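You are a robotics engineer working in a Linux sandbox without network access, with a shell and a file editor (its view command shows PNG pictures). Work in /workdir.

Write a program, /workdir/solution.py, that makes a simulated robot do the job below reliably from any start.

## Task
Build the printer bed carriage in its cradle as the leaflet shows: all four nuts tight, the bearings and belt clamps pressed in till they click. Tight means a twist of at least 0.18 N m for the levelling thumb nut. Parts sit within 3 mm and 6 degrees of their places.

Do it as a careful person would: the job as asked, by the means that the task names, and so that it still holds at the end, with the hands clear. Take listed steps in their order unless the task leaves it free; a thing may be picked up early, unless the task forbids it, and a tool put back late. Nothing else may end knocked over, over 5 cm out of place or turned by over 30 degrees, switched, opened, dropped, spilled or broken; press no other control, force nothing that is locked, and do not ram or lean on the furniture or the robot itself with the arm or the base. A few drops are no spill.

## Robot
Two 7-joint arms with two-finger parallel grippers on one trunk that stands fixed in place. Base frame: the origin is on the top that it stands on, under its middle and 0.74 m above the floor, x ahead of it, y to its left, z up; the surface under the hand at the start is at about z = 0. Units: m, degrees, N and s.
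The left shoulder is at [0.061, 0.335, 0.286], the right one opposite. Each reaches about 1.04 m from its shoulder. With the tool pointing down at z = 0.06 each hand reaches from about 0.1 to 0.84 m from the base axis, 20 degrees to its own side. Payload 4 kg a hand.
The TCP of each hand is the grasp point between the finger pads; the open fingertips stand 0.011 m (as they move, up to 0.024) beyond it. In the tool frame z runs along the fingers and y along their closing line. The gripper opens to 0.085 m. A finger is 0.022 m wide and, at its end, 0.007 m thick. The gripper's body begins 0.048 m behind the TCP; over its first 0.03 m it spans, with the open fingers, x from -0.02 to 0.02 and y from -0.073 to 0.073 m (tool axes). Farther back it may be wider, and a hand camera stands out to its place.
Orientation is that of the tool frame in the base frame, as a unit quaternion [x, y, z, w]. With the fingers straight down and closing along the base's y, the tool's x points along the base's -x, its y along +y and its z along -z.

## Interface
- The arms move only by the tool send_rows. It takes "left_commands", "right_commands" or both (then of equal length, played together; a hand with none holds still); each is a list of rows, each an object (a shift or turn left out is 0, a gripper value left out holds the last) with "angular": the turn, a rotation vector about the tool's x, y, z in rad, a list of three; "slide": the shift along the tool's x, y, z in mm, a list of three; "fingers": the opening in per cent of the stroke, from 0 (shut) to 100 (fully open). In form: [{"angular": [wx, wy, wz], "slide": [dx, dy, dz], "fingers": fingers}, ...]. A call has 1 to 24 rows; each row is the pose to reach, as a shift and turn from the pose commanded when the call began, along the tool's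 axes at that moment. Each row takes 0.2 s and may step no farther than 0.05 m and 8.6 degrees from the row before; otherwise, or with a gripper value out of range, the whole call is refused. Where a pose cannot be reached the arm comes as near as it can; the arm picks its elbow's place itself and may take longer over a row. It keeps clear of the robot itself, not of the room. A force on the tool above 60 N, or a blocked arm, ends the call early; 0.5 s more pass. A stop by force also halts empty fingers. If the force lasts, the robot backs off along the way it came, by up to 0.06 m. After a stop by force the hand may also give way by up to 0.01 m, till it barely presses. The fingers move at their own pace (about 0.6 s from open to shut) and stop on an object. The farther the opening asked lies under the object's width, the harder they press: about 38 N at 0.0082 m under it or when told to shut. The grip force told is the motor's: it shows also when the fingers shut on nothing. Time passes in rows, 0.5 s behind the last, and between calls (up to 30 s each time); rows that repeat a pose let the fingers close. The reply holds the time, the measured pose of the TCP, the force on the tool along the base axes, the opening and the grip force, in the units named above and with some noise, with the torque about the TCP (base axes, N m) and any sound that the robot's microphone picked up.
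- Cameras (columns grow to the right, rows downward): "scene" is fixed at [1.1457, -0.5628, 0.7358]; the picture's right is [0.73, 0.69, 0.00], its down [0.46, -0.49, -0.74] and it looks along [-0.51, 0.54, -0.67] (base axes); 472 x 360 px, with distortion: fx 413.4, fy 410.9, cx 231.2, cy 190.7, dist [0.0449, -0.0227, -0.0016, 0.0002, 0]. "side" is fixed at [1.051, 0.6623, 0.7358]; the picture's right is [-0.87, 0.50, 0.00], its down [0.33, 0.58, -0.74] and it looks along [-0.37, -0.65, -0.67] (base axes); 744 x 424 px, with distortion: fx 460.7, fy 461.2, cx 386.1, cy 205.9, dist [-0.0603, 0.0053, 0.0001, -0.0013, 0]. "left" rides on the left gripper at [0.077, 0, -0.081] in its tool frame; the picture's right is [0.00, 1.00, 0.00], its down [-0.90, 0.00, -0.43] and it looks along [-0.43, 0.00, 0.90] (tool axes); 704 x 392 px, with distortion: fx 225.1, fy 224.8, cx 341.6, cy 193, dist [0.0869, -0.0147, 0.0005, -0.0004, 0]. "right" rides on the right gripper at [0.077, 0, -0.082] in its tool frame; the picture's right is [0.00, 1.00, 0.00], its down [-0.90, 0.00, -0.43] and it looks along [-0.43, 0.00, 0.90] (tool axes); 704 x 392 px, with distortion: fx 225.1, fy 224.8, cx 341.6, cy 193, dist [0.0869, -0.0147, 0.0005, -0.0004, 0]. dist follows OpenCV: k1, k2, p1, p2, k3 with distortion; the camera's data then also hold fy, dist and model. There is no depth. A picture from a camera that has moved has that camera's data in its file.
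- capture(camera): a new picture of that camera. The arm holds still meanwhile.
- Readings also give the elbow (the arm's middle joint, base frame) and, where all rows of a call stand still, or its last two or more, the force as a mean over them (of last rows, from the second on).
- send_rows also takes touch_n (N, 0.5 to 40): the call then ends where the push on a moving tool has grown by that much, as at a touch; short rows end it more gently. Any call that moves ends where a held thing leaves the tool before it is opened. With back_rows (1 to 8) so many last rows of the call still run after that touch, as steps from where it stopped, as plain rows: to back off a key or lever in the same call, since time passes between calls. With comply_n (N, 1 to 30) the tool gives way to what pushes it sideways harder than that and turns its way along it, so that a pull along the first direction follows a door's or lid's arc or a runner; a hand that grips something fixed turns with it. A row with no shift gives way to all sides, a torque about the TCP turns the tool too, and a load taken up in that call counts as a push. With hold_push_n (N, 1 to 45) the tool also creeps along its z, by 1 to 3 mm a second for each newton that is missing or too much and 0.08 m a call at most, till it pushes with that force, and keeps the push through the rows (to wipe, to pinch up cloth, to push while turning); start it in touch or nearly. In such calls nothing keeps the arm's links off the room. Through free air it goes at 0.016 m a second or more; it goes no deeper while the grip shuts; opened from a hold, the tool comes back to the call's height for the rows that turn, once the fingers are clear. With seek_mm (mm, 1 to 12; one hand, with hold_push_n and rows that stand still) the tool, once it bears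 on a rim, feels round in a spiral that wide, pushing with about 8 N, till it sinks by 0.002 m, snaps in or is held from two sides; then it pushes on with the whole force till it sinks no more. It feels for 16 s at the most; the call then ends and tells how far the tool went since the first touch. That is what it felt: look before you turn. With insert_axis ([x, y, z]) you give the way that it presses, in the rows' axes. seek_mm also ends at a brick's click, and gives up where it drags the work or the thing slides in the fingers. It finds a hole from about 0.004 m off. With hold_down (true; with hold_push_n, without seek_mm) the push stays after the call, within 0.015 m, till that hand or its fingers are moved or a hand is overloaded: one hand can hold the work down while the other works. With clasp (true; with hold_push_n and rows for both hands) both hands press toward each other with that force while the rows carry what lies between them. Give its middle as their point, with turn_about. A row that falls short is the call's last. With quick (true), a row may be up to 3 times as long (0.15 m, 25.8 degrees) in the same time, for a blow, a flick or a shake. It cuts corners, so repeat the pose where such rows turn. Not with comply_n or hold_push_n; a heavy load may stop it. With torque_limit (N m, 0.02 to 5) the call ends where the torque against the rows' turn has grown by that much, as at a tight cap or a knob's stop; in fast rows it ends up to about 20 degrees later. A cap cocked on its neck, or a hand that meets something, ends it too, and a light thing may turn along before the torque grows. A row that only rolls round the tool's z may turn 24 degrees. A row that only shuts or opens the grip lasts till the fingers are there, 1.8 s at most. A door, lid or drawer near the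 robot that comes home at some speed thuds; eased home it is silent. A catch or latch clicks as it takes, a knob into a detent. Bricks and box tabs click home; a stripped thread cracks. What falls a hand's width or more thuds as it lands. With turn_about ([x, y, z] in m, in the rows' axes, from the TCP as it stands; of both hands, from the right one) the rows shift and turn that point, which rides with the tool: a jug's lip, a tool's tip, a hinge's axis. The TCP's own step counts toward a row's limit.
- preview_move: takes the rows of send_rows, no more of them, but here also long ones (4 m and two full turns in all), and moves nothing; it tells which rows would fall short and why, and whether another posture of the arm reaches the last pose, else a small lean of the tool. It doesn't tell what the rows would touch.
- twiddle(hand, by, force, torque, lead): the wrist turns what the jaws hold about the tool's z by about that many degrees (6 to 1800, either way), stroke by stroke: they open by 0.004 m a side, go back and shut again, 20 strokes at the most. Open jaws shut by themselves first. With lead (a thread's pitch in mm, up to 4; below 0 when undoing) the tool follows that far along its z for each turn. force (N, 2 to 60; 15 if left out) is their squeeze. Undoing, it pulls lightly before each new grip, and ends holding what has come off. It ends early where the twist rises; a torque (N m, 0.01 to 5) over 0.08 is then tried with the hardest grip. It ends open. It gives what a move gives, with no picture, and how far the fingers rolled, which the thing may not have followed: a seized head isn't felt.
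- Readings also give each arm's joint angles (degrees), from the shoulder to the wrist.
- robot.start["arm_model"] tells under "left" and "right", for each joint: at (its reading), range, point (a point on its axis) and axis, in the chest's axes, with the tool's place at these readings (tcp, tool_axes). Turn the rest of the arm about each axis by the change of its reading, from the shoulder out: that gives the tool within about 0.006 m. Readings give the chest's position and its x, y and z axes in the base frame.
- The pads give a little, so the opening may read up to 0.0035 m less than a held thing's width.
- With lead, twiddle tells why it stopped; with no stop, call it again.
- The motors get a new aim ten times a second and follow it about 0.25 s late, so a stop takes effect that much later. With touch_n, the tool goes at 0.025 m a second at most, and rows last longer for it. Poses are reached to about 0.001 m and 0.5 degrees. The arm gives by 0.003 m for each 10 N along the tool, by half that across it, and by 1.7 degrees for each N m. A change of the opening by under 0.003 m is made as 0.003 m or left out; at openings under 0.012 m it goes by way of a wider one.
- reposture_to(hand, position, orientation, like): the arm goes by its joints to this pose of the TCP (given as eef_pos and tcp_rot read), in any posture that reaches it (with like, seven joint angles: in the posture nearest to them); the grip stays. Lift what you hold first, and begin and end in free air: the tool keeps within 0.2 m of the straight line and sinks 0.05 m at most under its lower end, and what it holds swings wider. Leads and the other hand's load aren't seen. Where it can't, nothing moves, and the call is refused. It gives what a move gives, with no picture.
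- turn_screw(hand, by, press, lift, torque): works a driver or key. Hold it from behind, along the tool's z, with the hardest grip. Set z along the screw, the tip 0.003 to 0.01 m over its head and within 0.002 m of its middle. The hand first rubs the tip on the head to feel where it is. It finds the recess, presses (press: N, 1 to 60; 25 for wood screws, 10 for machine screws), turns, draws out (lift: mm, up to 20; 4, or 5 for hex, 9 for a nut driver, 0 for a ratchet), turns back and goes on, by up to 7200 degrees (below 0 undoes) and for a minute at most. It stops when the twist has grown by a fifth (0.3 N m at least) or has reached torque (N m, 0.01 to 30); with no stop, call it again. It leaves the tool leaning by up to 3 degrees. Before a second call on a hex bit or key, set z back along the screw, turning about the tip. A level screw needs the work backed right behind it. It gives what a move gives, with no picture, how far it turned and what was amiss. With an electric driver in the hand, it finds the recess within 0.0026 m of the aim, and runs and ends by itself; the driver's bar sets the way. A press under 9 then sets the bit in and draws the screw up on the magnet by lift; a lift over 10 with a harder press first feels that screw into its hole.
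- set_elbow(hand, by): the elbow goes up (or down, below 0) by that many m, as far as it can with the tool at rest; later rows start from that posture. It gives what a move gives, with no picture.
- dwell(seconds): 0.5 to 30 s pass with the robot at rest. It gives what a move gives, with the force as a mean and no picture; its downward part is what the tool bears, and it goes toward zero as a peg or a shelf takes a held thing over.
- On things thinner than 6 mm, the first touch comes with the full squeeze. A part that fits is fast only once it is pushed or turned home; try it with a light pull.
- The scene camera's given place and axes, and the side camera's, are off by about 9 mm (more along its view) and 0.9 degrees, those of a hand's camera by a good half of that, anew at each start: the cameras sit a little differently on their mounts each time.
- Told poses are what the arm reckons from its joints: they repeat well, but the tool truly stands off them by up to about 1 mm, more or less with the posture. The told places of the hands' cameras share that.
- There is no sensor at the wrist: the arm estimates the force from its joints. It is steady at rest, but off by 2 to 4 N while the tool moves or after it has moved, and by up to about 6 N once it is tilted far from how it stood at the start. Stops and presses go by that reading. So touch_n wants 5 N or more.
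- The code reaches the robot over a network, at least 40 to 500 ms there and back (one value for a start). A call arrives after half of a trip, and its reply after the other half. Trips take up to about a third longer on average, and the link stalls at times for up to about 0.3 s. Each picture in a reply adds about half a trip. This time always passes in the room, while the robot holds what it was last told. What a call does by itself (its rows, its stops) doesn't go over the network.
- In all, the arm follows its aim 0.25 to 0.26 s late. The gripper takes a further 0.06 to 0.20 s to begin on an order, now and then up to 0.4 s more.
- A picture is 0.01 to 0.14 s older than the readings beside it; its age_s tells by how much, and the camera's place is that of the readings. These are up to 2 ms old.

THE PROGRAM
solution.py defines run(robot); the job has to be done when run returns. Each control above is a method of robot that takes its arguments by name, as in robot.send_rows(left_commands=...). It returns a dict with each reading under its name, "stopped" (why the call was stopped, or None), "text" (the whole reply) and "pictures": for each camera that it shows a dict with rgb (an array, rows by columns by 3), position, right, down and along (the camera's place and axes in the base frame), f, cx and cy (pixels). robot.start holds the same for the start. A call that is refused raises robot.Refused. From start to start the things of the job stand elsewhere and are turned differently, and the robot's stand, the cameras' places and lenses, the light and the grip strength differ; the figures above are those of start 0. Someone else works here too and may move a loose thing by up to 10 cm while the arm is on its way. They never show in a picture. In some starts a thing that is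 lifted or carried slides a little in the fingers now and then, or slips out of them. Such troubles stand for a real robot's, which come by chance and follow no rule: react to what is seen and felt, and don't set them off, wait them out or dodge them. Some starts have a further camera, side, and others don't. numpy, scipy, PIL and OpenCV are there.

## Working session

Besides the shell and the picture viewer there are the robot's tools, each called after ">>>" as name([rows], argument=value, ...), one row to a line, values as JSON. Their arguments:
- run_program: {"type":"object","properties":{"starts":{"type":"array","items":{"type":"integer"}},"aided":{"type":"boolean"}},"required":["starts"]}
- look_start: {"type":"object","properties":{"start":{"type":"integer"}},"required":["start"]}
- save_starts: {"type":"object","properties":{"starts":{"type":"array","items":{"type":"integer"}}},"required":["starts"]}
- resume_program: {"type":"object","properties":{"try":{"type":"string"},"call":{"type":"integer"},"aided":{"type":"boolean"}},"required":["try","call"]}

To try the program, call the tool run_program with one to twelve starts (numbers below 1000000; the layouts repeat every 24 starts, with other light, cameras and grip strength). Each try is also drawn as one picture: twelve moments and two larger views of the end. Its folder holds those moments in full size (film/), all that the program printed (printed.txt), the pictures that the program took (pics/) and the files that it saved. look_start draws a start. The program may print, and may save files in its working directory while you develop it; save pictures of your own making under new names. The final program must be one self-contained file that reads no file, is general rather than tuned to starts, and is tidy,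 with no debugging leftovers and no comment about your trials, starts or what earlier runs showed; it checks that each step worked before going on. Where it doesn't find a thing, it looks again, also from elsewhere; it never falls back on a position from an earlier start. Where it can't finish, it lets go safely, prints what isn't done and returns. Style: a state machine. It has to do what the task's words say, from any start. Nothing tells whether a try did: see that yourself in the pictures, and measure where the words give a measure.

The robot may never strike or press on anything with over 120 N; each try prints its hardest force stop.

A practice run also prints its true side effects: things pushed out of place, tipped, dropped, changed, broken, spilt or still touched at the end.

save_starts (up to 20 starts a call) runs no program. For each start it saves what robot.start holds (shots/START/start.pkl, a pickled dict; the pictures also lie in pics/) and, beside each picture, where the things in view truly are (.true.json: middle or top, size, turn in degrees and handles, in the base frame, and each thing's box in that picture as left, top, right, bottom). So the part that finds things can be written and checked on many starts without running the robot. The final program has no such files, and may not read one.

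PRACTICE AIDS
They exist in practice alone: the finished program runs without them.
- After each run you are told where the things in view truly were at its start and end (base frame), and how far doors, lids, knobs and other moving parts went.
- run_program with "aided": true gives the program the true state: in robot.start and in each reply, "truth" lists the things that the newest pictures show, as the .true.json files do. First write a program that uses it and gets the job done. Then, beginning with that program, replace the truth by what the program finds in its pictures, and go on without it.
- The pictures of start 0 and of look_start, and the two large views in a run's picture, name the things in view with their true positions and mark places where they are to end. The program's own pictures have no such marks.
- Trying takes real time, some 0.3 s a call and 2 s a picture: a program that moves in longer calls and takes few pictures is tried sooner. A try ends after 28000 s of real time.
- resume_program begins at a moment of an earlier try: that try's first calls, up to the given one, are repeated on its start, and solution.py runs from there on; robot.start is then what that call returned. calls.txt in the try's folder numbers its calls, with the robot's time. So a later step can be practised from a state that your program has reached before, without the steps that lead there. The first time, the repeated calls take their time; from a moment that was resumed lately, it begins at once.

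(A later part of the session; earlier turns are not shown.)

```bash
cd /workdir && wc -l src/*.py && cat dev/all.sh && cat dev/t_sim.py
```

```text
  152 src/a_geometry.py
  104 src/b_robot.py
  109 src/c_view.py
  167 src/d_fit.py
  209 src/e_parts.py
  156 src/ee_find.py
  174 src/f_arm.py
  237 src/g_station.py
  111 src/h_plan.py
  185 src/i_handle.py
  255 src/j_job.py
 1859 total
#!/bin/bash
cd /workdir/dev; (python3 t_sim.py -v $1 $(seq 0 11) > /tmp/s1.txt 2>&1 &  python3 t_sim.py -v $1 $(seq 12 23) > /tmp/s2.txt 2>&1; wait)
cat /tmp/s1.txt /tmp/s2.txt | grep -v '^   ' | sed 's/The bed carriage is built. /OK/' | cut -c1-170 | awk '/OK$/ && NF==8 {printf "%s:%s/%s ", $1,$3,$7; next} {print "\n" $0}'; echo
"""kinematic dry run of the whole job: planning and routing only"""
from t_plan import *
import copy, contextlib, io, traceback
class Fake:
    class Refused(Exception): pass
    def __init__(s,start): s.start=start; s.st=None; s.time=0; s.held=None
    def put(s,arm,T,width=None):
        j,strain=arm.kinematics.solve(T); h=arm.hand
        r={f'{h}_eef_pos':T[:3,3],f'{h}_tcp_rot':Rotation.from_matrix(T[:3,:3]).as_quat(),'stopped':None,'heard':None}
        if np.isfinite(strain[0]): r[f'{h}_joint angles']=np.degrees(j[0])
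        return r
    def send_rows(s,left_commands=None,right_commands=None,**k):
        arm=s.st.arms[0 if left_commands else 1]; rows=left_commands or right_commands; assert 1<=len(rows)<=24
        prev=np.eye(4)
        for r in rows:
            T=pose(np.array(r['slide'])*MM,r['angular']); d=inverse(prev)@T; prev=T
            assert norm(d[:3,3])<=0.05 and norm(turn_of(d))<=8.6*DEG,('step',d)
        s.time+=0.2*len(rows)+1
        T=arm.aim@T
        press=JOB.unfastened is not None and JOB.hold is None and arm.opening<0.001 and T[2,3]<arm.aim[2,3] and (moved_balls(T,hand_balls(0.0))[:24,2]).min()<0.052
        r=s.put(arm,T); f=rows[-1].get('fingers')
        if press: r['heard']='snap'
        if f is not None:
            w=f/100*STROKE; hold=JOB.hold
            if w==0 and hold is not None: r[f'{arm.hand}_width']=hold.grasp.width-0.0005; r[f'{arm.hand}_grasp_force']=38; r[f'{arm.hand}_torque']=[0,0,.3]
            else: r[f'{arm.hand}_width']=w; r[f'{arm.hand}_grasp_force']=0; r[f'{arm.hand}_torque']=[0,0,0]
        return r
    def reposture_to(s,hand,position,orientation,like):
        s.time+=4; return s.put(s.st.arms[hand=='right'],pose(position,Rotation.from_quat(orientation).as_rotvec()))
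    def dwell(s,seconds): s.time+=seconds; return {'stopped':None}
class V:
    def __init__(s,tool): s.tool=tool
Arm.capture=lambda self: V(self.tool)
Station.measure=lambda self,part,views: None
def _inspect(self,part):
    self.view_closely(part.middle)
    if SLANT: self.view_closely(part.middle,30*DEG)
    if part.kind is BEARING: part.pose=self.resting(part.pose)
Station.inspect=_inspect
Hold.sight=lambda self,view: Fit(self.seen,1.0,10)
def _cal(self,arm):
    assert len(self.view_cradle(arm))>=3; self.view_bench(arm,OVERVIEW,0.33); arm.cradle=self.cradle; return []
Station.calibrate=_cal
def _stock(self,views):
    if not self.parts: self.parts=TRUE_PARTS
Station.take_stock=_stock
def find_leaflet(views,bench): return TRUE_LEAFLET
import load
load.find_leaflet=find_leaflet
_pp=load.plan_press
def pp(station,part):
    arm,T=_pp(station,part); OUT.append('press %s lean %.0f'%(arm.hand[0],np.degrees(np.arccos(-T[2,2])))); return arm,T
load.plan_press=pp
_pm=load.plan_move
def pm(station,part,*a):
    m=_pm(station,part,*a); OUT.append(part.kind.name.split()[-1][:2]+':'+describe(m)); return m
load.plan_move=pm
def jitter(st,rng):
    """the co-worker moves some loose things"""
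    for p in st.parts:
        if p.kind is REST or rng.random()>0.3: continue
        for _ in range(50):
            a=rng.uniform(0,6.28); d=rng.uniform(0.03,0.1); T=shift(d*np.cos(a),d*np.sin(a))@p.pose@inverse(p.kind.rests[0])@spin(Z,rng.uniform(-.5,.5))@p.kind.rests[0]
            if p.kind is BEARING: T[2,3]=0.0075
            room=st.obstacles(None,[p],parked=True); B=moved_balls(T,balls_of(p.kind.bulk)); c=carry(inverse(st.bench),B[:,:3])
            if room.gaps(B).min()>0.02 and c[:,0].max()<0.16 and abs(c[:,1]).max()<0.6: p.pose=T; break
def dry(s,seed=None):
    global JOB,TRUE_PARTS,TRUE_LEAFLET,OUT
    w=world(s); OUT=[]
    if seed is not None: jitter(w,np.random.default_rng(seed*100+s))
    TRUE_PARTS,TRUE_LEAFLET=w.parts,w.leaflet
    if os.environ.get('FLIP'):
        a,b=w.of_kind(NUT)[:2]; a.pose=a.pose@NUT_FLIPPED; b.pose=b.pose@NUT_ON_EDGE
    robot=Fake(w.robot.start); JOB=job=Job(robot); robot.st=st=job.station
    st.set_cradle(w.cradle); st.working=[a for a in st.arms if norm(a.kinematics.shoulder[:2]-st.cradle[:2,3])<0.88]
    f=io.StringIO(); t=time.time()
    with contextlib.redirect_stdout(f):
        try: job.run(job.calibrate)
        except Exception: print(traceback.format_exc()[-600:])
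    print(s,'moves',len(OUT),'t %.0f cpu %.0f'%(robot.time,time.time()-t),f.getvalue().replace('\n',' ')[:500],flush=True)
    if VERBOSE: print('   ',' | '.join(OUT)); print('    peaks',' '.join('%s%.0f'%(k.split()[-1][:2],h*1e3) for h,k in PEAK)); PEAK.clear()
_route=Arm.route
def _r(self,target,obstacles):
    p=_route(self,target,obstacles)
    if len(self.load): PEAK.append((max(lowest(moved_balls(q,self.load)) for q in p),JOB.hold.part.kind.name))
    return p
Arm.route=_r; PEAK=[]
VERBOSE='-v' in sys.argv; SLANT=bool(os.environ.get('SLANT'))
if __name__=='__main__':
    args=[a for a in sys.argv[1:] if a!='-v']; seed=None
    if args and args[0].startswith('j'): seed=int(args.pop(0)[1:])
    for s in (map(int,args) if args else range(24)): dry(s,seed)
```

```bash
cd /workdir && cat src/a_geometry.py src/b_robot.py src/c_view.py
```

```text
"""Builds the printer bed carriage in its cradle.

Order of work, as on the leaflet: bed, springs, carriage plate, thumb nuts, bearings, belt clamps.
Lengths are in metres and angles in radians; part drawings are given in millimetres.
A pose is a 4 x 4 matrix in the base frame unless said otherwise.
"""
from collections import Counter, namedtuple
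from contextlib import suppress
from dataclasses import dataclass
from itertools import product

import cv2
import numpy as np
from scipy.optimize import least_squares
from scipy.sparse.csgraph import dijkstra
from scipy.spatial.transform import Rotation

MM = 0.001
DEG = np.pi / 180
X, Y, Z = np.eye(3)


class Trouble(Exception):
    """A step did not go as planned."""


# ---------------------------------------------------------------- geometry

def pose(position=(0, 0, 0), turn=(0, 0, 0)):
    matrix = np.eye(4)
    matrix[:3, :3] = Rotation.from_rotvec(turn).as_matrix()
    matrix[:3, 3] = position
    return matrix


def shift(x=0.0, y=0.0, z=0.0):
    return pose((x, y, z))


def spin(axis, angle):
    return pose(turn=axis * angle)


def inverse(matrix):
    return np.linalg.inv(matrix)


def carry(matrix, points):
    return np.asarray(points) @ matrix[:3, :3].T + matrix[:3, 3]


def placed(matrix, solids):
    return [carry(matrix, solid) for solid in solids]


def turn_of(matrix):
    return Rotation.from_matrix(matrix[:3, :3]).as_rotvec()


def yaw_of(matrix):
    return np.arctan2(matrix[1, 0], matrix[0, 0])


def tilt_of(matrix):
    return np.arccos(np.clip(matrix[2, 2], -1, 1))


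def norm(vectors):
    return np.linalg.norm(vectors, axis=-1)


def apart(first, second):
    """Level distance between two poses."""
    return norm(first[:2, 3] - second[:2, 3])


def between(first, second, share):
    blend = first @ pose(turn=share * turn_of(inverse(first) @ second))
    blend[:3, 3] = first[:3, 3] + share * (second[:3, 3] - first[:3, 3])
    return blend


def raised(matrix, height):
    return shift(z=height) @ matrix


def pointing(heading, lean):
    """The tool pointing down, its camera toward the heading and its fingers leaning that way."""
    return spin(Z, heading) @ spin(Y, -lean) @ spin(X, np.pi)


def block(x0, x1, y0, y1, z0, z1):
    """Corners of a box drawn in millimetres."""
    return np.array(list(product((x0, x1), (y0, y1), (z0, z1)))) * MM


def rod(x, y, z0, z1, radius, sides=24):
    """Corners of an upright cylinder drawn in millimetres."""
    angles = np.arange(sides) * 2 * np.pi / sides
    return np.array([(x + radius * np.cos(a), y + radius * np.sin(a), z) for z in (z0, z1) for a in angles]) * MM


def covers(place, solids, point, margin=0.0):
    """Whether a point lies over or under the outline box of some solids."""
    corners, local = np.vstack(solids)[:, :2], carry(inverse(place), point)[:2]
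    return bool((local >= corners.min(0) - margin).all() and (local <= corners.max(0) + margin).all())


def balls_of(solids):
    """Points all over the outline boxes of some solids, as balls of no size."""
    points = [np.array(list(product(*(np.linspace(low, high, int((high - low) / 0.014) + 2)
                                      for low, high in zip(solid.min(0), solid.max(0)))))) for solid in solids]
    return np.pad(np.vstack(points), ((0, 0), (0, 1)))


def moved_balls(matrix, balls):
    return np.column_stack([carry(matrix, balls[:, :3]), balls[:, 3]])


def lowest(balls):
    return (balls[:, 2] - balls[:, 3]).min()


class Obstacles:
    """Boxes and balls that the arm has to keep off."""

    def __init__(self):
        self.frames, self.halves = [], []
        self.balls = np.zeros((0, 4))

    def add(self, place, solids):
        for solid in solids:
            low, high = solid.min(0), solid.max(0)
            self.frames.append(inverse(place @ pose((low + high) / 2))[:3])
            self.halves.append((high - low) / 2)

    def add_balls(self, balls):
        self.balls = np.vstack([self.balls, balls])

    def gaps(self, balls):
        """For each of these balls (x, y, z, radius), the gap to the nearest obstacle."""
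        centres = balls[:, :3]
        frames = np.array(self.frames)
        beyond = np.abs(centres @ frames[:, :, :3].transpose(0, 2, 1) + frames[:, None, :, 3])
        beyond -= np.array(self.halves)[:, None]
        to_boxes = norm(np.maximum(beyond, 0)) + np.minimum(beyond.max(-1), 0)
        to_balls = norm(centres - self.balls[:, None, :3]) - self.balls[:, 3:]
        return np.vstack([to_boxes, to_balls]).min(0) - balls[:, 3]

    def clearance(self, balls):
        """The least gap between any of these balls and the obstacles or the bench."""
        return min(self.gaps(balls).min(), lowest(balls))
# ---------------------------------------------------------------- the robot's build

STROKE = 0.085
PAD_HALF_WIDTH = 0.011
PAD_THICKNESS = 0.007
PAD_LENGTH = 0.0375
CAMERA_AT = np.array([0.077, 0.0, -0.081])
CAMERA_LOOKS = np.array([-0.43, 0.0, 0.903])
CAMERA_DOWN = np.array([-0.903, 0.0, -0.43])
HAND_BALLS = np.array([(0, 22, -69, 21), (0, -22, -69, 21), (0, 0, -105, 39), (0, 0, -140, 43), (0, 0, -180, 48),
                       (0, 0, -225, 52), (0, 0, -268, 58), (0, 0, -310, 68), (82, 0, -92, 30),
                       (50, 0, -120, 24), (50, 0, -168, 34),
                       *product((-45,), (-17, 0, 17), (-92, -107, -122), (13,))]) * MM
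TRUNK = [block(-85, 85, -85, 85, 0, 130), block(-60, 60, -60, 60, 0, 900)]

# For each joint: the range that may be used and the range that is comfortable, in degrees.
JOINT_USABLE = np.array([(-165, 165), (-20, 110), (-1, 1), (17, 141), (-140, 140), (14, 112), (-163, 163)]) * DEG
JOINT_EASY = np.array([(-120, 120), (0, 80), (-1, 1), (45, 125), (-50, 50), (35, 95), (-100, 100)]) * DEG
JOINT_STRAIN = np.array([0.3, 1.0, 0.0, 12.0, 0.6, 7.0, 1.0])


def reach_of_fingers(opening):
    """How far the fingertips stand beyond the TCP; the pads swing on links as they shut."""
    link, open_offset = 0.05715, 0.0376
    offset = open_offset - (STROKE - opening) / 2
    return 0.0105 + np.sqrt(link ** 2 - offset ** 2) - np.sqrt(link ** 2 - open_offset ** 2)


def hand_balls(opening):
    """The hand as balls (x, y, z, radius) in the tool frame; the pads are a lattice of points."""
    tip, half = reach_of_fingers(opening), opening / 2
    finger = [(x, half + y, tip - z, 0.0) for x in np.linspace(-PAD_HALF_WIDTH, PAD_HALF_WIDTH, 6)
              for y in (0, PAD_THICKNESS / 2, PAD_THICKNESS) for z in (0, 0.005, 0.011, 0.018)]
    finger += [(0, half + 0.007, tip - 0.018, 0.007), (0, half + 0.009, tip - 0.032, 0.011),
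               (0, half + 0.013, tip - 0.050, 0.017), (0, 0.5 * half + 0.031, -0.066, 0.021)]
    finger = np.array(finger)
    return np.vstack([finger, finger * (1, -1, 1, 1), HAND_BALLS])


def finger_solids(opening):
    """The fingers as they hide things from the hand's camera, in the tool frame."""
    tip, half = reach_of_fingers(opening) / MM, opening / 2 / MM
    pad = block(-11, 11, half, half + 7, tip - 38, tip - 1)
    holder = np.vstack([block(-7, 7, half, half + 13, tip - 12, tip - 11),
                        block(-13, 13, half + 2, half + 20, tip - 50, tip - 42)])
    links = np.vstack([block(-19, 19, half + 2, half + 24, tip - 44, tip - 42), block(-20, 20, 8, 80, -62, -60),
                       block(-15, 15, half + 20, half + 44, tip - 56, tip - 48)])
    palm = block(-25, 25, 0, 40, -70, -51)
    return [solid * (1, side, 1) for solid in (pad, holder, links, palm) for side in (1, -1)]


class Kinematics:
    """One arm's joints, with a closed solution for the posture that has the elbow straight up."""

    def __init__(self, model, readings):
        chest = pose(readings["chest position"])
        chest[:3, :3] = np.array(readings["chest axes"]).T
        self.points = carry(chest, model["point"])
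        self.axes = np.array(model["axis"]) @ chest[:3, :3].T
        self.axes /= norm(self.axes)[:, None]
        self.tool = chest @ pose(model["tcp"], Rotation.from_matrix(np.array(model["tool_axes"]).T).as_rotvec())
        self.points, self.axes, self.tool = self.forward(-np.radians(model["at"]))
        self.signs = np.sign(self.axes[:, 1] + self.axes[:, 2])
        self.shoulder = np.append(self.points[0, :2], self.points[1, 2])
        self.upper_arm, self.forearm, self.hand = np.diff(np.append(self.points[1::2, 2], self.tool[2, 3]))

    def forward(self, joints):
        """Points on the joints, their axes and the tool's pose."""
        motion = np.eye(4)
        points, axes = [], []
        for point, axis, step in zip(self.points, self.axes,
                                     Rotation.from_rotvec(self.axes * joints[:, None]).as_matrix()):
            points.append(carry(motion, point))
            axes.append(motion[:3, :3] @ axis)
            motion[:3, 3] += motion[:3, :3] @ (point - step @ point)
            motion[:3, :3] = motion[:3, :3] @ step
        return np.array(points), np.array(axes), motion @ self.tool

    def solve(self, poses):
        """Joint angles and strain for each pose; the strain is infinite for a pose out of reach."""
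        poses = np.reshape(poses, (-1, 4, 4))
        wrist = poses[:, :3, 3] - self.hand * poses[:, :3, 2] - self.shoulder
        swing = np.arctan2(wrist[:, 1], wrist[:, 0])
        cosine = (norm(wrist) ** 2 - self.upper_arm ** 2 - self.forearm ** 2) / (2 * self.upper_arm * self.forearm)
        elbow = np.arccos(np.clip(cosine, -1, 1))
        lift = np.arctan2(norm(wrist[:, :2]), wrist[:, 2]) - np.arctan2(
            self.forearm * np.sin(elbow), self.upper_arm + self.forearm * np.cos(elbow))
        forearm = Rotation.from_euler("ZY", np.column_stack([swing, lift + elbow])).as_matrix()
        rest = forearm.transpose(0, 2, 1) @ poses[:, :3, :3] @ self.tool[:3, :3].T
        joints = np.column_stack([swing, lift, 0 * lift, elbow, np.arctan2(rest[:, 1, 2], rest[:, 0, 2]),
                                  np.arccos(np.clip(rest[:, 2, 2], -1, 1)), np.arctan2(rest[:, 2, 1], -rest[:, 2, 0])])
        strain = (joints - np.clip(joints, *JOINT_EASY.T)) ** 2 @ JOINT_STRAIN
        strain[(joints != np.clip(joints, *JOINT_USABLE.T)).any(1)] = np.inf
        return joints * self.signs, strain

    def link_balls(self, joints):
        """Upper arm and forearm as balls, and the tool's pose."""
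        points, _, tool = self.forward(joints)
        shoulder, elbow, wrist = points[1::2]
        centres = [shoulder + share * (elbow - shoulder) for share in np.linspace(0.3, 1, 6)]
        centres += [elbow + share * (wrist - elbow) for share in np.linspace(0.2, 0.8, 4)]
        return np.column_stack([centres, np.full(len(centres), 0.062)]), tool


# ---------------------------------------------------------------- pictures

class View:
    """A picture with its camera's pose; `screens` are solids in front of it, such as the fingers."""

    def __init__(self, picture, gains=np.ones(3)):
        self.rgb = picture["rgb"]
        self.balance(gains)
        axes = np.column_stack([picture["right"], picture["down"], picture["along"]])
        self.pose = pose(picture["position"], Rotation.from_matrix(axes).as_rotvec())
        self.focal = np.array([picture["f"], picture.get("fy", picture["f"])], float)
        self.centre = np.array([picture["cx"], picture["cy"]], float)
        self.distortion = np.array(picture.get("dist", np.zeros(5)), float)
        self.size = np.array(self.rgb.shape[1::-1])
        self.tool = None
        self.screens = []

    @property
    def eye(self):
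        return self.pose[:3, 3]

    def mount(self, mount):
        """Sets where the camera sits on the tool."""
        self.pose = self.tool @ mount

    def balance(self, gains):
        self.rgb = (self.rgb * gains).astype(np.float32)
        self.maps = {}

    def map(self, colour):
        """How much each pixel has a colour; the last two maps are kept."""
        if colour not in self.maps:
            self.maps = dict([*list(self.maps.items())[-1:], (colour, colour(self.rgb).astype(np.float32))])
        return self.maps[colour]

    def flatten(self, points):
        """Where the points would show without the lens's distortion, per unit of focal length."""
        local = (np.asarray(points) - self.eye) @ self.pose[:3, :3]
        return local[..., :2] / np.maximum(local[..., 2:], 0.002)

    def project(self, points):
        flat = self.flatten(points)
        x, y = flat[..., 0], flat[..., 1]
        k1, k2, p1, p2, k3 = self.distortion
        square = np.minimum(x * x + y * y, 3.0)
        radial = 1 + square * (k1 + square * (k2 + square * k3))
        bent = np.stack([x * radial + 2 * p1 * x * y + p2 * (square + 2 * np.minimum(x * x, 3.0)),
                         y * radial + 2 * p2 * x * y + p1 * (square + 2 * np.minimum(y * y, 3.0))], -1)
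        return bent * self.focal + self.centre

    def meet(self, pixel, height):
        """Where the sight line through a pixel comes down to a height."""
        lens = np.array([(self.focal[0], 0, self.centre[0]), (0, self.focal[1], self.centre[1]), (0, 0, 1)])
        sight = self.pose[:3, :3] @ np.append(cv2.undistortPoints(np.array([[pixel]], float), lens, self.distortion), 1)
        return self.eye + sight * (height - self.eye[2]) / min(sight[2], -0.001)

    def inside(self, pixels, margin=0):
        return ((pixels >= margin) & (pixels <= self.size - 1 - margin)).all(-1)

    def shows(self, point, mask):
        pixel = self.project(point)
        return bool(self.inside(pixel) and mask[int(pixel[1]), int(pixel[0])])

    def paint(self, solids):
        """A mask of the pixels that these convex solids cover."""
        mask = np.zeros(self.rgb.shape[:2], np.uint8)
        for solid in solids:
            ring = solid[cv2.convexHull(self.flatten(solid).astype(np.float32), returnPoints=False)[:, 0]]
            shares = np.linspace(0, 1, 4, endpoint=False)[:, None]
            ring = (ring[:, None] + shares * (np.roll(ring, -1, 0) - ring)[:, None]).reshape(-1, 3)
            corners = np.clip(self.project(ring), -3000, 3000)
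            cv2.fillPoly(mask, [np.round(corners * 16).astype(np.int32)], 1, shift=4)
        return mask > 0

    def clear(self, screens=()):
        """A mask of the pixels that no screen hides."""
        return ~widen(self.paint([*self.screens, *screens]), 2)


class Chart:
    """A level grid over the bench, on which pictures are laid out as if seen from straight above."""

    def __init__(self, middle, half_size, cell, height):
        self.cell, self.height = cell, height
        self.origin = np.asarray(middle[:2]) - half_size
        xs, ys = (np.arange(int(2 * half / cell) + 1) * cell for half in np.broadcast_to(half_size, 2))
        self.points = np.stack(np.broadcast_arrays(self.origin[0] + xs[:, None], self.origin[1] + ys, height), -1)

    def overlay(self, views, colour, screens=()):
        """How much each cell has a colour, as a mean over the views that show it; steep and near views count most."""
        total, weights = 0.0, 1e-6
        for view in views:
            pixels = view.project(self.points).astype(np.float32)
            shown = cv2.remap(view.clear(screens).astype(np.float32), pixels, None, cv2.INTER_NEAREST)
            weight = shown * (view.eye[2] / norm(self.points - view.eye) ** 2) ** 2
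            total = total + weight * cv2.remap(view.map(colour), pixels, None, cv2.INTER_LINEAR)
            weights = weights + weight
        return (total / weights).astype(np.float32)


def widen(mask, pixels):
    return cv2.dilate(mask.astype(np.uint8), np.ones((2 * pixels + 1, 2 * pixels + 1), np.uint8)) > 0


def soft(value, low, high):
    """0 at `low` and beyond, rising to 1 at `high` and beyond."""
    return np.clip((value - low) / (high - low), 0, 1)
```

```bash
cd /workdir && cat src/d_fit.py src/e_parts.py
```

```text
# ---------------------------------------------------------------- fitting drawings to pictures

MOST_PIXELS_PER_MM = 3.5


def match(chart, evidence, wanted, unwanted, yaws):
    """The place where the evidence fills the wanted shapes and avoids the others; gives its pose and score."""
    half = int(max(norm(solid[:, :2]).max() for solid in wanted + unwanted) / chart.cell) + 1
    best = (np.eye(4), -np.inf)
    for yaw in yaws:
        masks = np.zeros((2, 2 * half + 1, 2 * half + 1), np.float32)
        for mask, solids in zip(masks, (wanted, unwanted)):
            for solid in solids:
                corners = carry(spin(Z, yaw), solid)[:, 1::-1] / chart.cell + half
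                cv2.fillConvexPoly(mask, cv2.convexHull(np.round(corners * 16).astype(np.int32)), 1, shift=4)
        masks[1] *= 1 - masks[0]
        kernel = masks[0] / masks[0].sum() - masks[1] / masks[1].sum()
        scores = cv2.filter2D(evidence, -1, kernel, borderType=cv2.BORDER_CONSTANT)
        cell = np.unravel_index(scores.argmax(), scores.shape)
        if scores[cell] > best[1]:
            best = (shift(*chart.points[cell][:2]) @ spin(Z, yaw), float(scores[cell]))
    return best


def outline(view, solids, screens, spacing=2.5):
    """Points on the visible outline of a group of convex solids, and the outward directions in the picture."""
    hulls = []
    for solid in [*solids, *screens]:
        flat = view.flatten(solid) * view.focal[0]
        order = cv2.convexHull(flat.astype(np.float32), returnPoints=False)[:, 0]
        sides = np.roll(flat[order], -1, 0) - flat[order]
        lengths = np.maximum(norm(sides), 1e-6)
        hulls.append((solid[order], flat[order], sides[:, ::-1] * (1, -1) / lengths[:, None], lengths))
    points, normals = [], []
    for index, (ring, _, outward, lengths) in enumerate(hulls[:len(solids)]):
        edges = np.roll(ring, -1, 0) - ring
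        lengths = np.minimum(lengths, MOST_PIXELS_PER_MM * norm(edges) / MM + 1e-6)
        ends = np.cumsum(lengths)
        along = np.arange(spacing / 2, ends[-1], max(spacing, ends[-1] / 400))
        side = np.searchsorted(ends, along)
        shares = 1 - (ends[side] - along) / lengths[side]
        samples = ring[side] + shares[:, None] * edges[side]
        probes = view.flatten(samples) * view.focal[0] + 1.5 * outward[side]
        keep = view.inside(view.project(samples), 6)
        for other, (_, corners, walls, _) in enumerate(hulls):
            if other != index:
                keep &= (probes @ walls.T - (corners * walls).sum(1)).max(1) > (1.0 if other < len(solids) else 2.5)
        points.append(samples[keep])
        normals.append(outward[side][keep])
    return np.vstack(points), np.vstack(normals)


def sample_across(image, pixels, normals, steps):
    """The image along short lines through the pixels, averaged over a narrow band."""
    lines = pixels[:, None] + steps[:, None] * normals[:, None]
    sideways = normals[:, None, ::-1] * (1, -1)
    return np.mean([cv2.remap(image, (lines + side * sideways).astype(np.float32), None, cv2.INTER_LINEAR,
                              borderMode=cv2.BORDER_REPLICATE) for side in (-0.8, 0, 0.8)], 0)


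def find_edges(rgb, likeness, pixels, normals, reach):
    """Where a colour ends along each normal, to a fraction of a pixel, and whether it clearly ends there."""
    steps = np.arange(-reach - 1.5, reach + 1.6, 0.5)
    profile = sample_across(likeness, pixels, normals, steps)
    drops = (profile[:, :-6] - profile[:, 6:]) * (1 - 0.25 * (steps[3:-3] / reach) ** 2)
    edges = pixels + steps[3:-3][drops.argmax(1), None] * normals
    found = drops.max(1) > 0.3
    window = np.arange(-2.25, 2.3, 0.5)
    for _ in range(2):
        colours = sample_across(rgb, edges, normals, window)
        inner, outer = colours[:, :1], colours[:, -1:]
        share = ((colours - outer) * (inner - outer)).sum(-1) / (((inner - outer) ** 2).sum(-1) + 1e-9)
        edges = edges + np.clip(0.5 * share.sum(1) - 2.5, -1, 1)[:, None] * normals
    return edges, found


def measure_outline(view, layers, place, reach, screens=()):
    """Pairs points of a drawing with the edges in the picture: points, normals, edges and how many were sought."""
    pairs, sought = [np.zeros((0, 7))], 0
    for layer in layers:
        points, normals = outline(view, placed(place, layer.solids),
                                  [*placed(place, layer.screens), *view.screens, *screens])
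        if len(points):
            edges, found = find_edges(view.rgb, view.map(layer.colour), view.project(points), normals, reach)
            pairs.append(np.hstack([carry(inverse(place), points), normals, edges])[found])
            sought += len(points)
    pairs = np.vstack(pairs)
    return pairs[:, :3], pairs[:, 3:5], pairs[:, 5:], sought


Layer = namedtuple("Layer", "colour solids screens", defaults=((),))
Fit = namedtuple("Fit", "pose support count")


def fit(views, layers, guess, frame, spread, reaches=(6, 4, 2, 2), screens=()):
    """Moves a drawing till its outline lies on the edges in the pictures.

    `spread` tells how far the guess may be off along and about the axes of `frame`, in millimetres and degrees.
    The support is the share of the outline that ends up on an edge.
    """
    def moved(change):
        return frame @ pose(change[:3] * spread[:3] * MM, change[3:] * spread[3:] * DEG) @ inverse(frame) @ guess

    def misses(change):
        place = moved(change)
        return np.concatenate([((view.project(carry(place, points)) - edges) * normals).sum(1)
                               for view, (points, normals, edges, _) in zip(views, pairs)])

    change = np.zeros(6)
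    for reach in reaches:
        pairs = [measure_outline(view, layers, moved(change), reach, screens) for view in views]
        if sum(len(pair[0]) for pair in pairs) < 6:
            return Fit(guess, 0.0, 0)
        for scale in (reach / 2, reach / 4, max(reach / 8, 0.5), max(reach / 8, 0.5)):
            miss = misses(change)
            slopes = np.column_stack([(misses(change + 0.01 * step) - miss) / 0.01 for step in np.eye(6)])
            weighted = slopes.T / (1 + (miss / scale) ** 2)
            change = change - np.linalg.solve(weighted @ slopes + np.eye(6), weighted @ miss + change)
    count = int((np.abs(misses(change)) < 1.0).sum())
    return Fit(moved(change), count / sum(pair[3] for pair in pairs), count)


def resemblance(views, layer, place, clear):
    """How well a colour fills the shape of a drawing and ends at its outline, from 0 to 1.

    `clear` holds for each view the mask of the pixels that nothing hides.
    """
    scores = []
    for view in views:
        corners = view.project(carry(place, np.vstack(layer.solids)))
        if view.inside(corners).mean() < 0.5:
            continue
        left, top = np.maximum(corners.min(0).astype(int) - 8, 0)
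        right, bottom = corners.max(0).astype(int) + 9
        window = np.s_[top:bottom, left:right]
        solids = placed(place, layer.solids)
        depth = norm(np.vstack(solids).mean(0) - view.eye)
        in_front = [screen for screen in placed(place, layer.screens) if norm(screen.mean(0) - view.eye) < depth]
        shape = view.paint(solids)[window] & ~view.paint(in_front)[window]
        likeness, shown = view.map(layer.colour)[window], clear[view][window]
        if (shape & shown).sum() > 0.5 * shape.sum():
            rim = widen(shape, int(np.clip(np.sqrt(shape.sum()) / 4, 2, 7))) & ~shape & shown
            scores.append(likeness[shape & shown].mean() - likeness[rim].sum() / max(rim.sum(), 1))
    return float(np.mean(scores or [0.0]))


def calibrate(views, mount, cradle):
    """Finds how a hand's camera sits on the tool from views of the cradle's mat; gives that and the cradle."""
    def unpack(values):
        return (mount @ pose(values[:3] * MM, values[3:6] * DEG),
                cradle @ pose((*values[6:8] * MM, 0), Z * values[8] * DEG))

    def misses(values):
        camera, place = unpack(values)
        for view in views:
            view.mount(camera)
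        return np.concatenate([((view.project(carry(place, points)) - edges) * normals).sum(1) + values[9]
                               for view, (points, normals, edges, _) in zip(views, pairs)] + [0.05 * values])

    values = np.zeros(10)
    for reach in (16, 10, 5, 3, 2):
        pairs = [measure_outline(view, MAT, unpack(values)[1], reach) for view in views]
        values = least_squares(misses, values, loss="soft_l1", f_scale=0.3).x
        support = (np.abs(misses(values)) < 0.8).sum() / (sum(pair[3] for pair in pairs) + 10)
    if support < 0.6:
        raise Trouble("the cradle's mat does not show clearly")
    return unpack(values)
# ---------------------------------------------------------------- colours

def tint(rgb):
    """Hue in degrees (-180 to 180), saturation and value."""
    hue, saturation, value = np.moveaxis(cv2.cvtColor(rgb, cv2.COLOR_RGB2HSV), -1, 0)
    return (hue + 180) % 360 - 180, saturation, value


def green(rgb):
    red, middle, blue = np.moveaxis(rgb, -1, 0)
    return soft((middle - red) / (middle + 20), 0.02, 0.16) * soft((middle - blue) / (middle + 20), -0.1, 0.0)


def crimson(rgb):
    hue, saturation, value = tint(rgb)
    return soft(hue, 11, 6) * soft(hue, -30, -20) * soft(saturation, 0.25, 0.4) * soft(value, 20, 40)


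def orange(rgb):
    hue, saturation, value = tint(rgb)
    return (soft(hue - 15 * saturation, 17.5, 13.5) * soft(hue, 4, 9) * soft(saturation, 0.25, 0.4)
            * soft(value, 20, 40))


def heater(rgb):
    hue, saturation, _ = tint(rgb)
    return soft(hue - 15 * saturation, 17.5, 13.5) * soft(hue, -20, -10) * soft(saturation, 0.18, 0.4)


def yellow(rgb):
    hue, saturation, _ = tint(rgb)
    coils = soft(hue, 35, 40) * soft(hue, 70, 60) * soft(saturation, 0.45, 0.6)
    return cv2.morphologyEx(coils, cv2.MORPH_CLOSE, cv2.getStructuringElement(cv2.MORPH_ELLIPSE, (5, 5)))


def grey(rgb):
    red, middle, blue = np.moveaxis(rgb, -1, 0)
    return soft((red - blue) / (red + 15), 0.3, 0.15) * soft((middle - red) / (middle + 20), 0.16, 0.08)


def dark(rgb):
    return grey(rgb) * soft(rgb[..., 0] / np.percentile(rgb[::4, ::4, 0], 75), 0.9, 0.7)


def pale(rgb):
    return grey(rgb) * soft(rgb[..., 0] / np.percentile(rgb[::4, ::4, 0], 75), 0.6, 0.9)


# ---------------------------------------------------------------- the bench

CORNERS = list(product((1, -1), repeat=2))
MAT_TOP = 0.010
STOPS = ([block(sx * 37, sx * 63, sy * 79, sy * 88, 0, 20) for sx, sy in CORNERS]
         + [block(sx * 101, sx * 110, sy * 25, sy * 51, 0, 20) for sx, sy in CORNERS])
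BOARD = block(-121, 121, -99, 99, 0, 10)
MAT = [Layer(green, [block(-100, 100, -78, 78, 9.9, 10)], STOPS)]

# Patches of the mat, of its board and of the bench, with their colours under neutral light.
SWATCHES = [([block(-95, 95, -72, 72, 9.9, 10)], (0.73, 1, 0.79)),
            ([block(-30, 30, side * 84, side * 94, 9.9, 10) for side in (1, -1)], (1.18, 1, 0.73)),
            ([block(-400, 400, side * 115, side * 170, 0, 0.1) for side in (1, -1)], (1.33, 1, 0.68))]

# The leaflet's frame is the middle of its foot line, with x toward the reader.
LEAFLET = [block(-195, -step * 17, -215, 215, step * 33.5, step * 33.5 + 33.5) for step in range(8)]

# The bench's frame is the cradle's middle, with x away from the robot. Stock stands behind the work,
# and other people's things beside it.
SURROUNDINGS = [block(-600, -365, -700, 700, 0, 100), block(-600, 250, 660, 1500, 0, 270)]
WORKPLACE = block(-370, 210, -620, 640, 0, 0)
OVERVIEW = [(0.03, 0.3, 0), (-0.18, 0.3, 0), (0.03, -0.3, 0), (-0.18, -0.3, 0)]
CLOSE_VIEWS = [(x, y * side, 0) for y in (0.46, 0.23, 0, -0.23, -0.46) for x, side in ((0.05, 1), (-0.2, 1))]
LEAFLET_ANYWHERE = [solid * (1, 1.7, 1) - (0.27, 0, 0) for solid in LEAFLET]
UNKNOWN_BENCH = block(-1500, 1500, -1500, 1500, 0, 270)


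# ---------------------------------------------------------------- the parts

Grasp = namedtuple("Grasp", "tool width cost")
LEANS = np.arange(-37.5, 46, 7.5) * DEG
HALF_TURN = [np.eye(4), spin(Z, np.pi)]
ANY_TURN = [spin(Z, angle) for angle in np.arange(0, 360, 15) * DEG]


@dataclass(eq=False)
class Kind:
    """A sort of part: how it looks, the room it takes, the ways it can lie, and how it may be held."""
    name: str
    count: int
    layers: list
    bulk: list
    rests: list
    symmetries: list
    grasps: list


def pinch(heading, lean, width, corner, cost=0.0):
    """A grasp with the lowest corner of the pads at `corner`: so far behind the part's axis, and so high."""
    side = 1 if lean >= 0 else -1
    tool = (spin(Z, heading * DEG) @ shift(-side * corner[0] * MM, 0, corner[1] * MM) @ pointing(0, lean)
            @ shift(side * PAD_HALF_WIDTH, 0, -reach_of_fingers(width * MM)))
    return Grasp(tool, width * MM, cost + 0.8 * lean ** 2)


def top_grasps(heading, width, floor, cost=0.0):
    """Grasps from above at several leans, with the pads reaching down to a height.

    Leaning back costs more, since it brings the camera low.
    """
    return [pinch(heading, lean, width, (11 * np.cos(lean) * (1 - abs(lean) / (50 * DEG)), floor),
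                  cost + 1.5 * min(lean, 0) ** 2) for lean in LEANS]


def tipping_grasps(heading, width, half_depth):
    """Slanted grasps whose pads clear the bench both when the part lies and when it stands."""
    return [pinch(heading, side * lean, width, (22 * np.cos(lean) - half_depth + 2, 2), 0.6)
            for lean in np.arange(30, 66, 5) * DEG for side in (1, -1)]


def lying_grasps(lying, grasps):
    """Grasps that are drawn for a part as it lies, from either side, in the part's own frame."""
    return [grasp._replace(tool=inverse(lying) @ turn @ grasp.tool) for grasp in grasps for turn in HALF_TURN]


BED_TOP = 3
STUD_TOP = 34
STUDS = [(sx * 85, sy * 63) for sx, sy in ((1, 1), (-1, -1), (-1, 1), (1, -1))]
TERMINAL = block(-15.5, 15.5, -11, 11, BED_TOP, 18)
STUD_RODS = [rod(x, y, BED_TOP, STUD_TOP, 2.5, 8) for x, y in STUDS]
BED = Kind(
    "heated bed", 1,
    [Layer(heater, [block(-96.8, 96.8, -74.5, 74.5, 3.9, 4)], [TERMINAL, *STUD_RODS])],
    [block(-100, 100, -78, 78, 0, BED_TOP), TERMINAL, *STUD_RODS],
    [np.eye(4)], HALF_TURN,
    top_grasps(0, 22, 6.5) + top_grasps(90, 31, 6.5))

SPRING_LENGTH = 20
COIL = rod(0, 0, 0, SPRING_LENGTH, 6)
COIL_LYING = shift(-0.01, 0, 0.006) @ spin(Y, 90 * DEG)
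SPRING = Kind(
    "levelling spring", 4, [Layer(yellow, [COIL])], [COIL],
    [np.eye(4), COIL_LYING],
    ANY_TURN + [shift(z=SPRING_LENGTH * MM) @ spin(X, np.pi) @ turn for turn in ANY_TURN],
    top_grasps(0, 12, 7) + tipping_grasps(0, 12, 6) + lying_grasps(COIL_LYING, top_grasps(0, 12, 1.5)))

PLATE_TOP = 4
PLATE_ARMS = [carry(shift(x * MM, y * MM) @ spin(Z, np.arctan2(np.sign(y) * 0.466, np.sign(x))),
                    block(-50, 0, -8.2, 8.2, 0, PLATE_TOP)) for x, y in STUDS]
PLATE_BODY = [block(-45.5, 45.5, -59.5, 59.5, 0, PLATE_TOP), *PLATE_ARMS,
              *(rod(x, y, 0, PLATE_TOP, 12.5) for x, y in STUDS)]
PLATE_FITTINGS = ([block(-33.5, 33.5, -9.6, 9.6, PLATE_TOP, 13), block(-12, 12, -9.5, 9.5, PLATE_TOP, 15)]
                  + [block(-25, 25, y - 5.6, y + 5.6, PLATE_TOP, 7) for y in (44, -44)]
                  + [block(sx * 24.5, sx * 27, sy * 33, sy * 55, PLATE_TOP, 12.7) for sx, sy in CORNERS]
                  + [block(sx * 14.5, sx * 24.5, y + sy * 8.2, y + sy * 11.3, PLATE_TOP, 18)
                     for sx, sy in CORNERS for y in (44, -44)])
PLATE = Kind(
    "carriage plate", 1,
    [Layer(dark, PLATE_BODY, PLATE_FITTINGS), Layer(green, PLATE_FITTINGS)], PLATE_BODY + PLATE_FITTINGS,
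    [np.eye(4)], HALF_TURN,
    top_grasps(0, 19, PLATE_TOP + 2) + top_grasps(90, 67, PLATE_TOP + 2))

# The nut goes on with its brass hub down.
WHEEL = rod(0, 0, 3, 13, 15.5)
HUB = rod(0, 0, 0, 3, 7.8)
NUT_FLIPPED = shift(z=0.013) @ spin(X, np.pi)
NUT_ON_EDGE = shift(-0.008, 0, 0.0153) @ spin(Y, 90 * DEG)
TURNING_GRASPS = top_grasps(0, 31, 2.5)
NUT = Kind(
    "thumb nut", 4, [Layer(crimson, [WHEEL], [HUB])], [WHEEL, HUB],
    [np.eye(4), NUT_FLIPPED, NUT_ON_EDGE], ANY_TURN,
    TURNING_GRASPS + tipping_grasps(0, 31, 15.3) + lying_grasps(NUT_FLIPPED, tipping_grasps(0, 31, 15.3))[::2])

# The bearing's frame is its middle, with x along its bore. Only its top looks grey: the rest mirrors the bench.
SLEEVE = carry(spin(Y, 90 * DEG), rod(0, 0, -22.5, 22.5, 7.5))
SHINE = np.vstack([SLEEVE[SLEEVE[:, 2] > 4.5 * MM], carry(spin(Y, 90 * DEG), rod(-1.7, 0, -14, 14, 5.8))])
BEARING = Kind(
    "linear bearing", 2, [Layer(grey, [SHINE])], [SLEEVE],
    [shift(z=0.0075)], HALF_TURN,
    top_grasps(0, 15, -5) + top_grasps(90, 45, -0.5, cost=0.5))

# The clamp's frame is the end of its tongue, with z toward its head.
CLAMP_SHAPE = [block(-7, 7, -6, 6, 0, 10), block(-9, 9, -8, 8, 10, 20)]
CLAMP_LYING = shift(0, 0.01, 0.008) @ spin(X, 90 * DEG)
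CLAMP_UPENDED = shift(z=0.02) @ spin(X, np.pi)
CLAMP = Kind(
    "belt clamp", 2, [Layer(orange, CLAMP_SHAPE)], CLAMP_SHAPE,
    [CLAMP_LYING, np.eye(4), CLAMP_UPENDED], HALF_TURN,
    top_grasps(90, 18, 12.5) + top_grasps(0, 16, 12.5) + tipping_grasps(90, 18, 8)
    + lying_grasps(CLAMP_LYING, top_grasps(90, 18, 2) + top_grasps(0, 20, 2, cost=0.5)
                   + top_grasps(90, 18, 11.2, cost=1.0) + top_grasps(0, 20, 11.2, cost=2.0))
    + lying_grasps(CLAMP_UPENDED, top_grasps(90, 18, 2)[::2] + tipping_grasps(90, 18, 8)[::3]))

TRAY = block(-30, 30, -40, 40, 7.9, 8)
REST = Kind("bearing rest", 1, [Layer(grey, [TRAY])], [block(-30, 30, -40, 40, 0, 12)], [np.eye(4)], HALF_TURN, [])

FLAT = (BED, PLATE, REST)
SMALL = (SPRING, NUT, BEARING, CLAMP)

# The leaflet's steps, in order: the seats of each kind in the frame of its base (None for the cradle),
# and how far over its seat a part meets the rim of its way in.
Fitting = namedtuple("Fitting", "base seats depth")
STACK = (BED_TOP + SPRING_LENGTH) * MM
NUT_ENTRY = 0.0045
ASSEMBLY = {
    BED: Fitting(None, [shift(z=MAT_TOP)], 0.010),
    SPRING: Fitting(BED, [shift(x * MM, y * MM, BED_TOP * MM) for x, y in STUDS], 0.031),
    PLATE: Fitting(BED, [shift(z=STACK)], 0.011),
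    NUT: Fitting(BED, [shift(x * MM, y * MM, STACK + PLATE_TOP * MM + NUT_ENTRY) for x, y in STUDS], 0.0025),
    BEARING: Fitting(PLATE, [shift(0, side * 0.044, 0.0145) for side in (1, -1)], 0.007),
    CLAMP: Fitting(PLATE, [shift(side * 0.023, 0, PLATE_TOP * MM) for side in (1, -1)], 0.009)}
```

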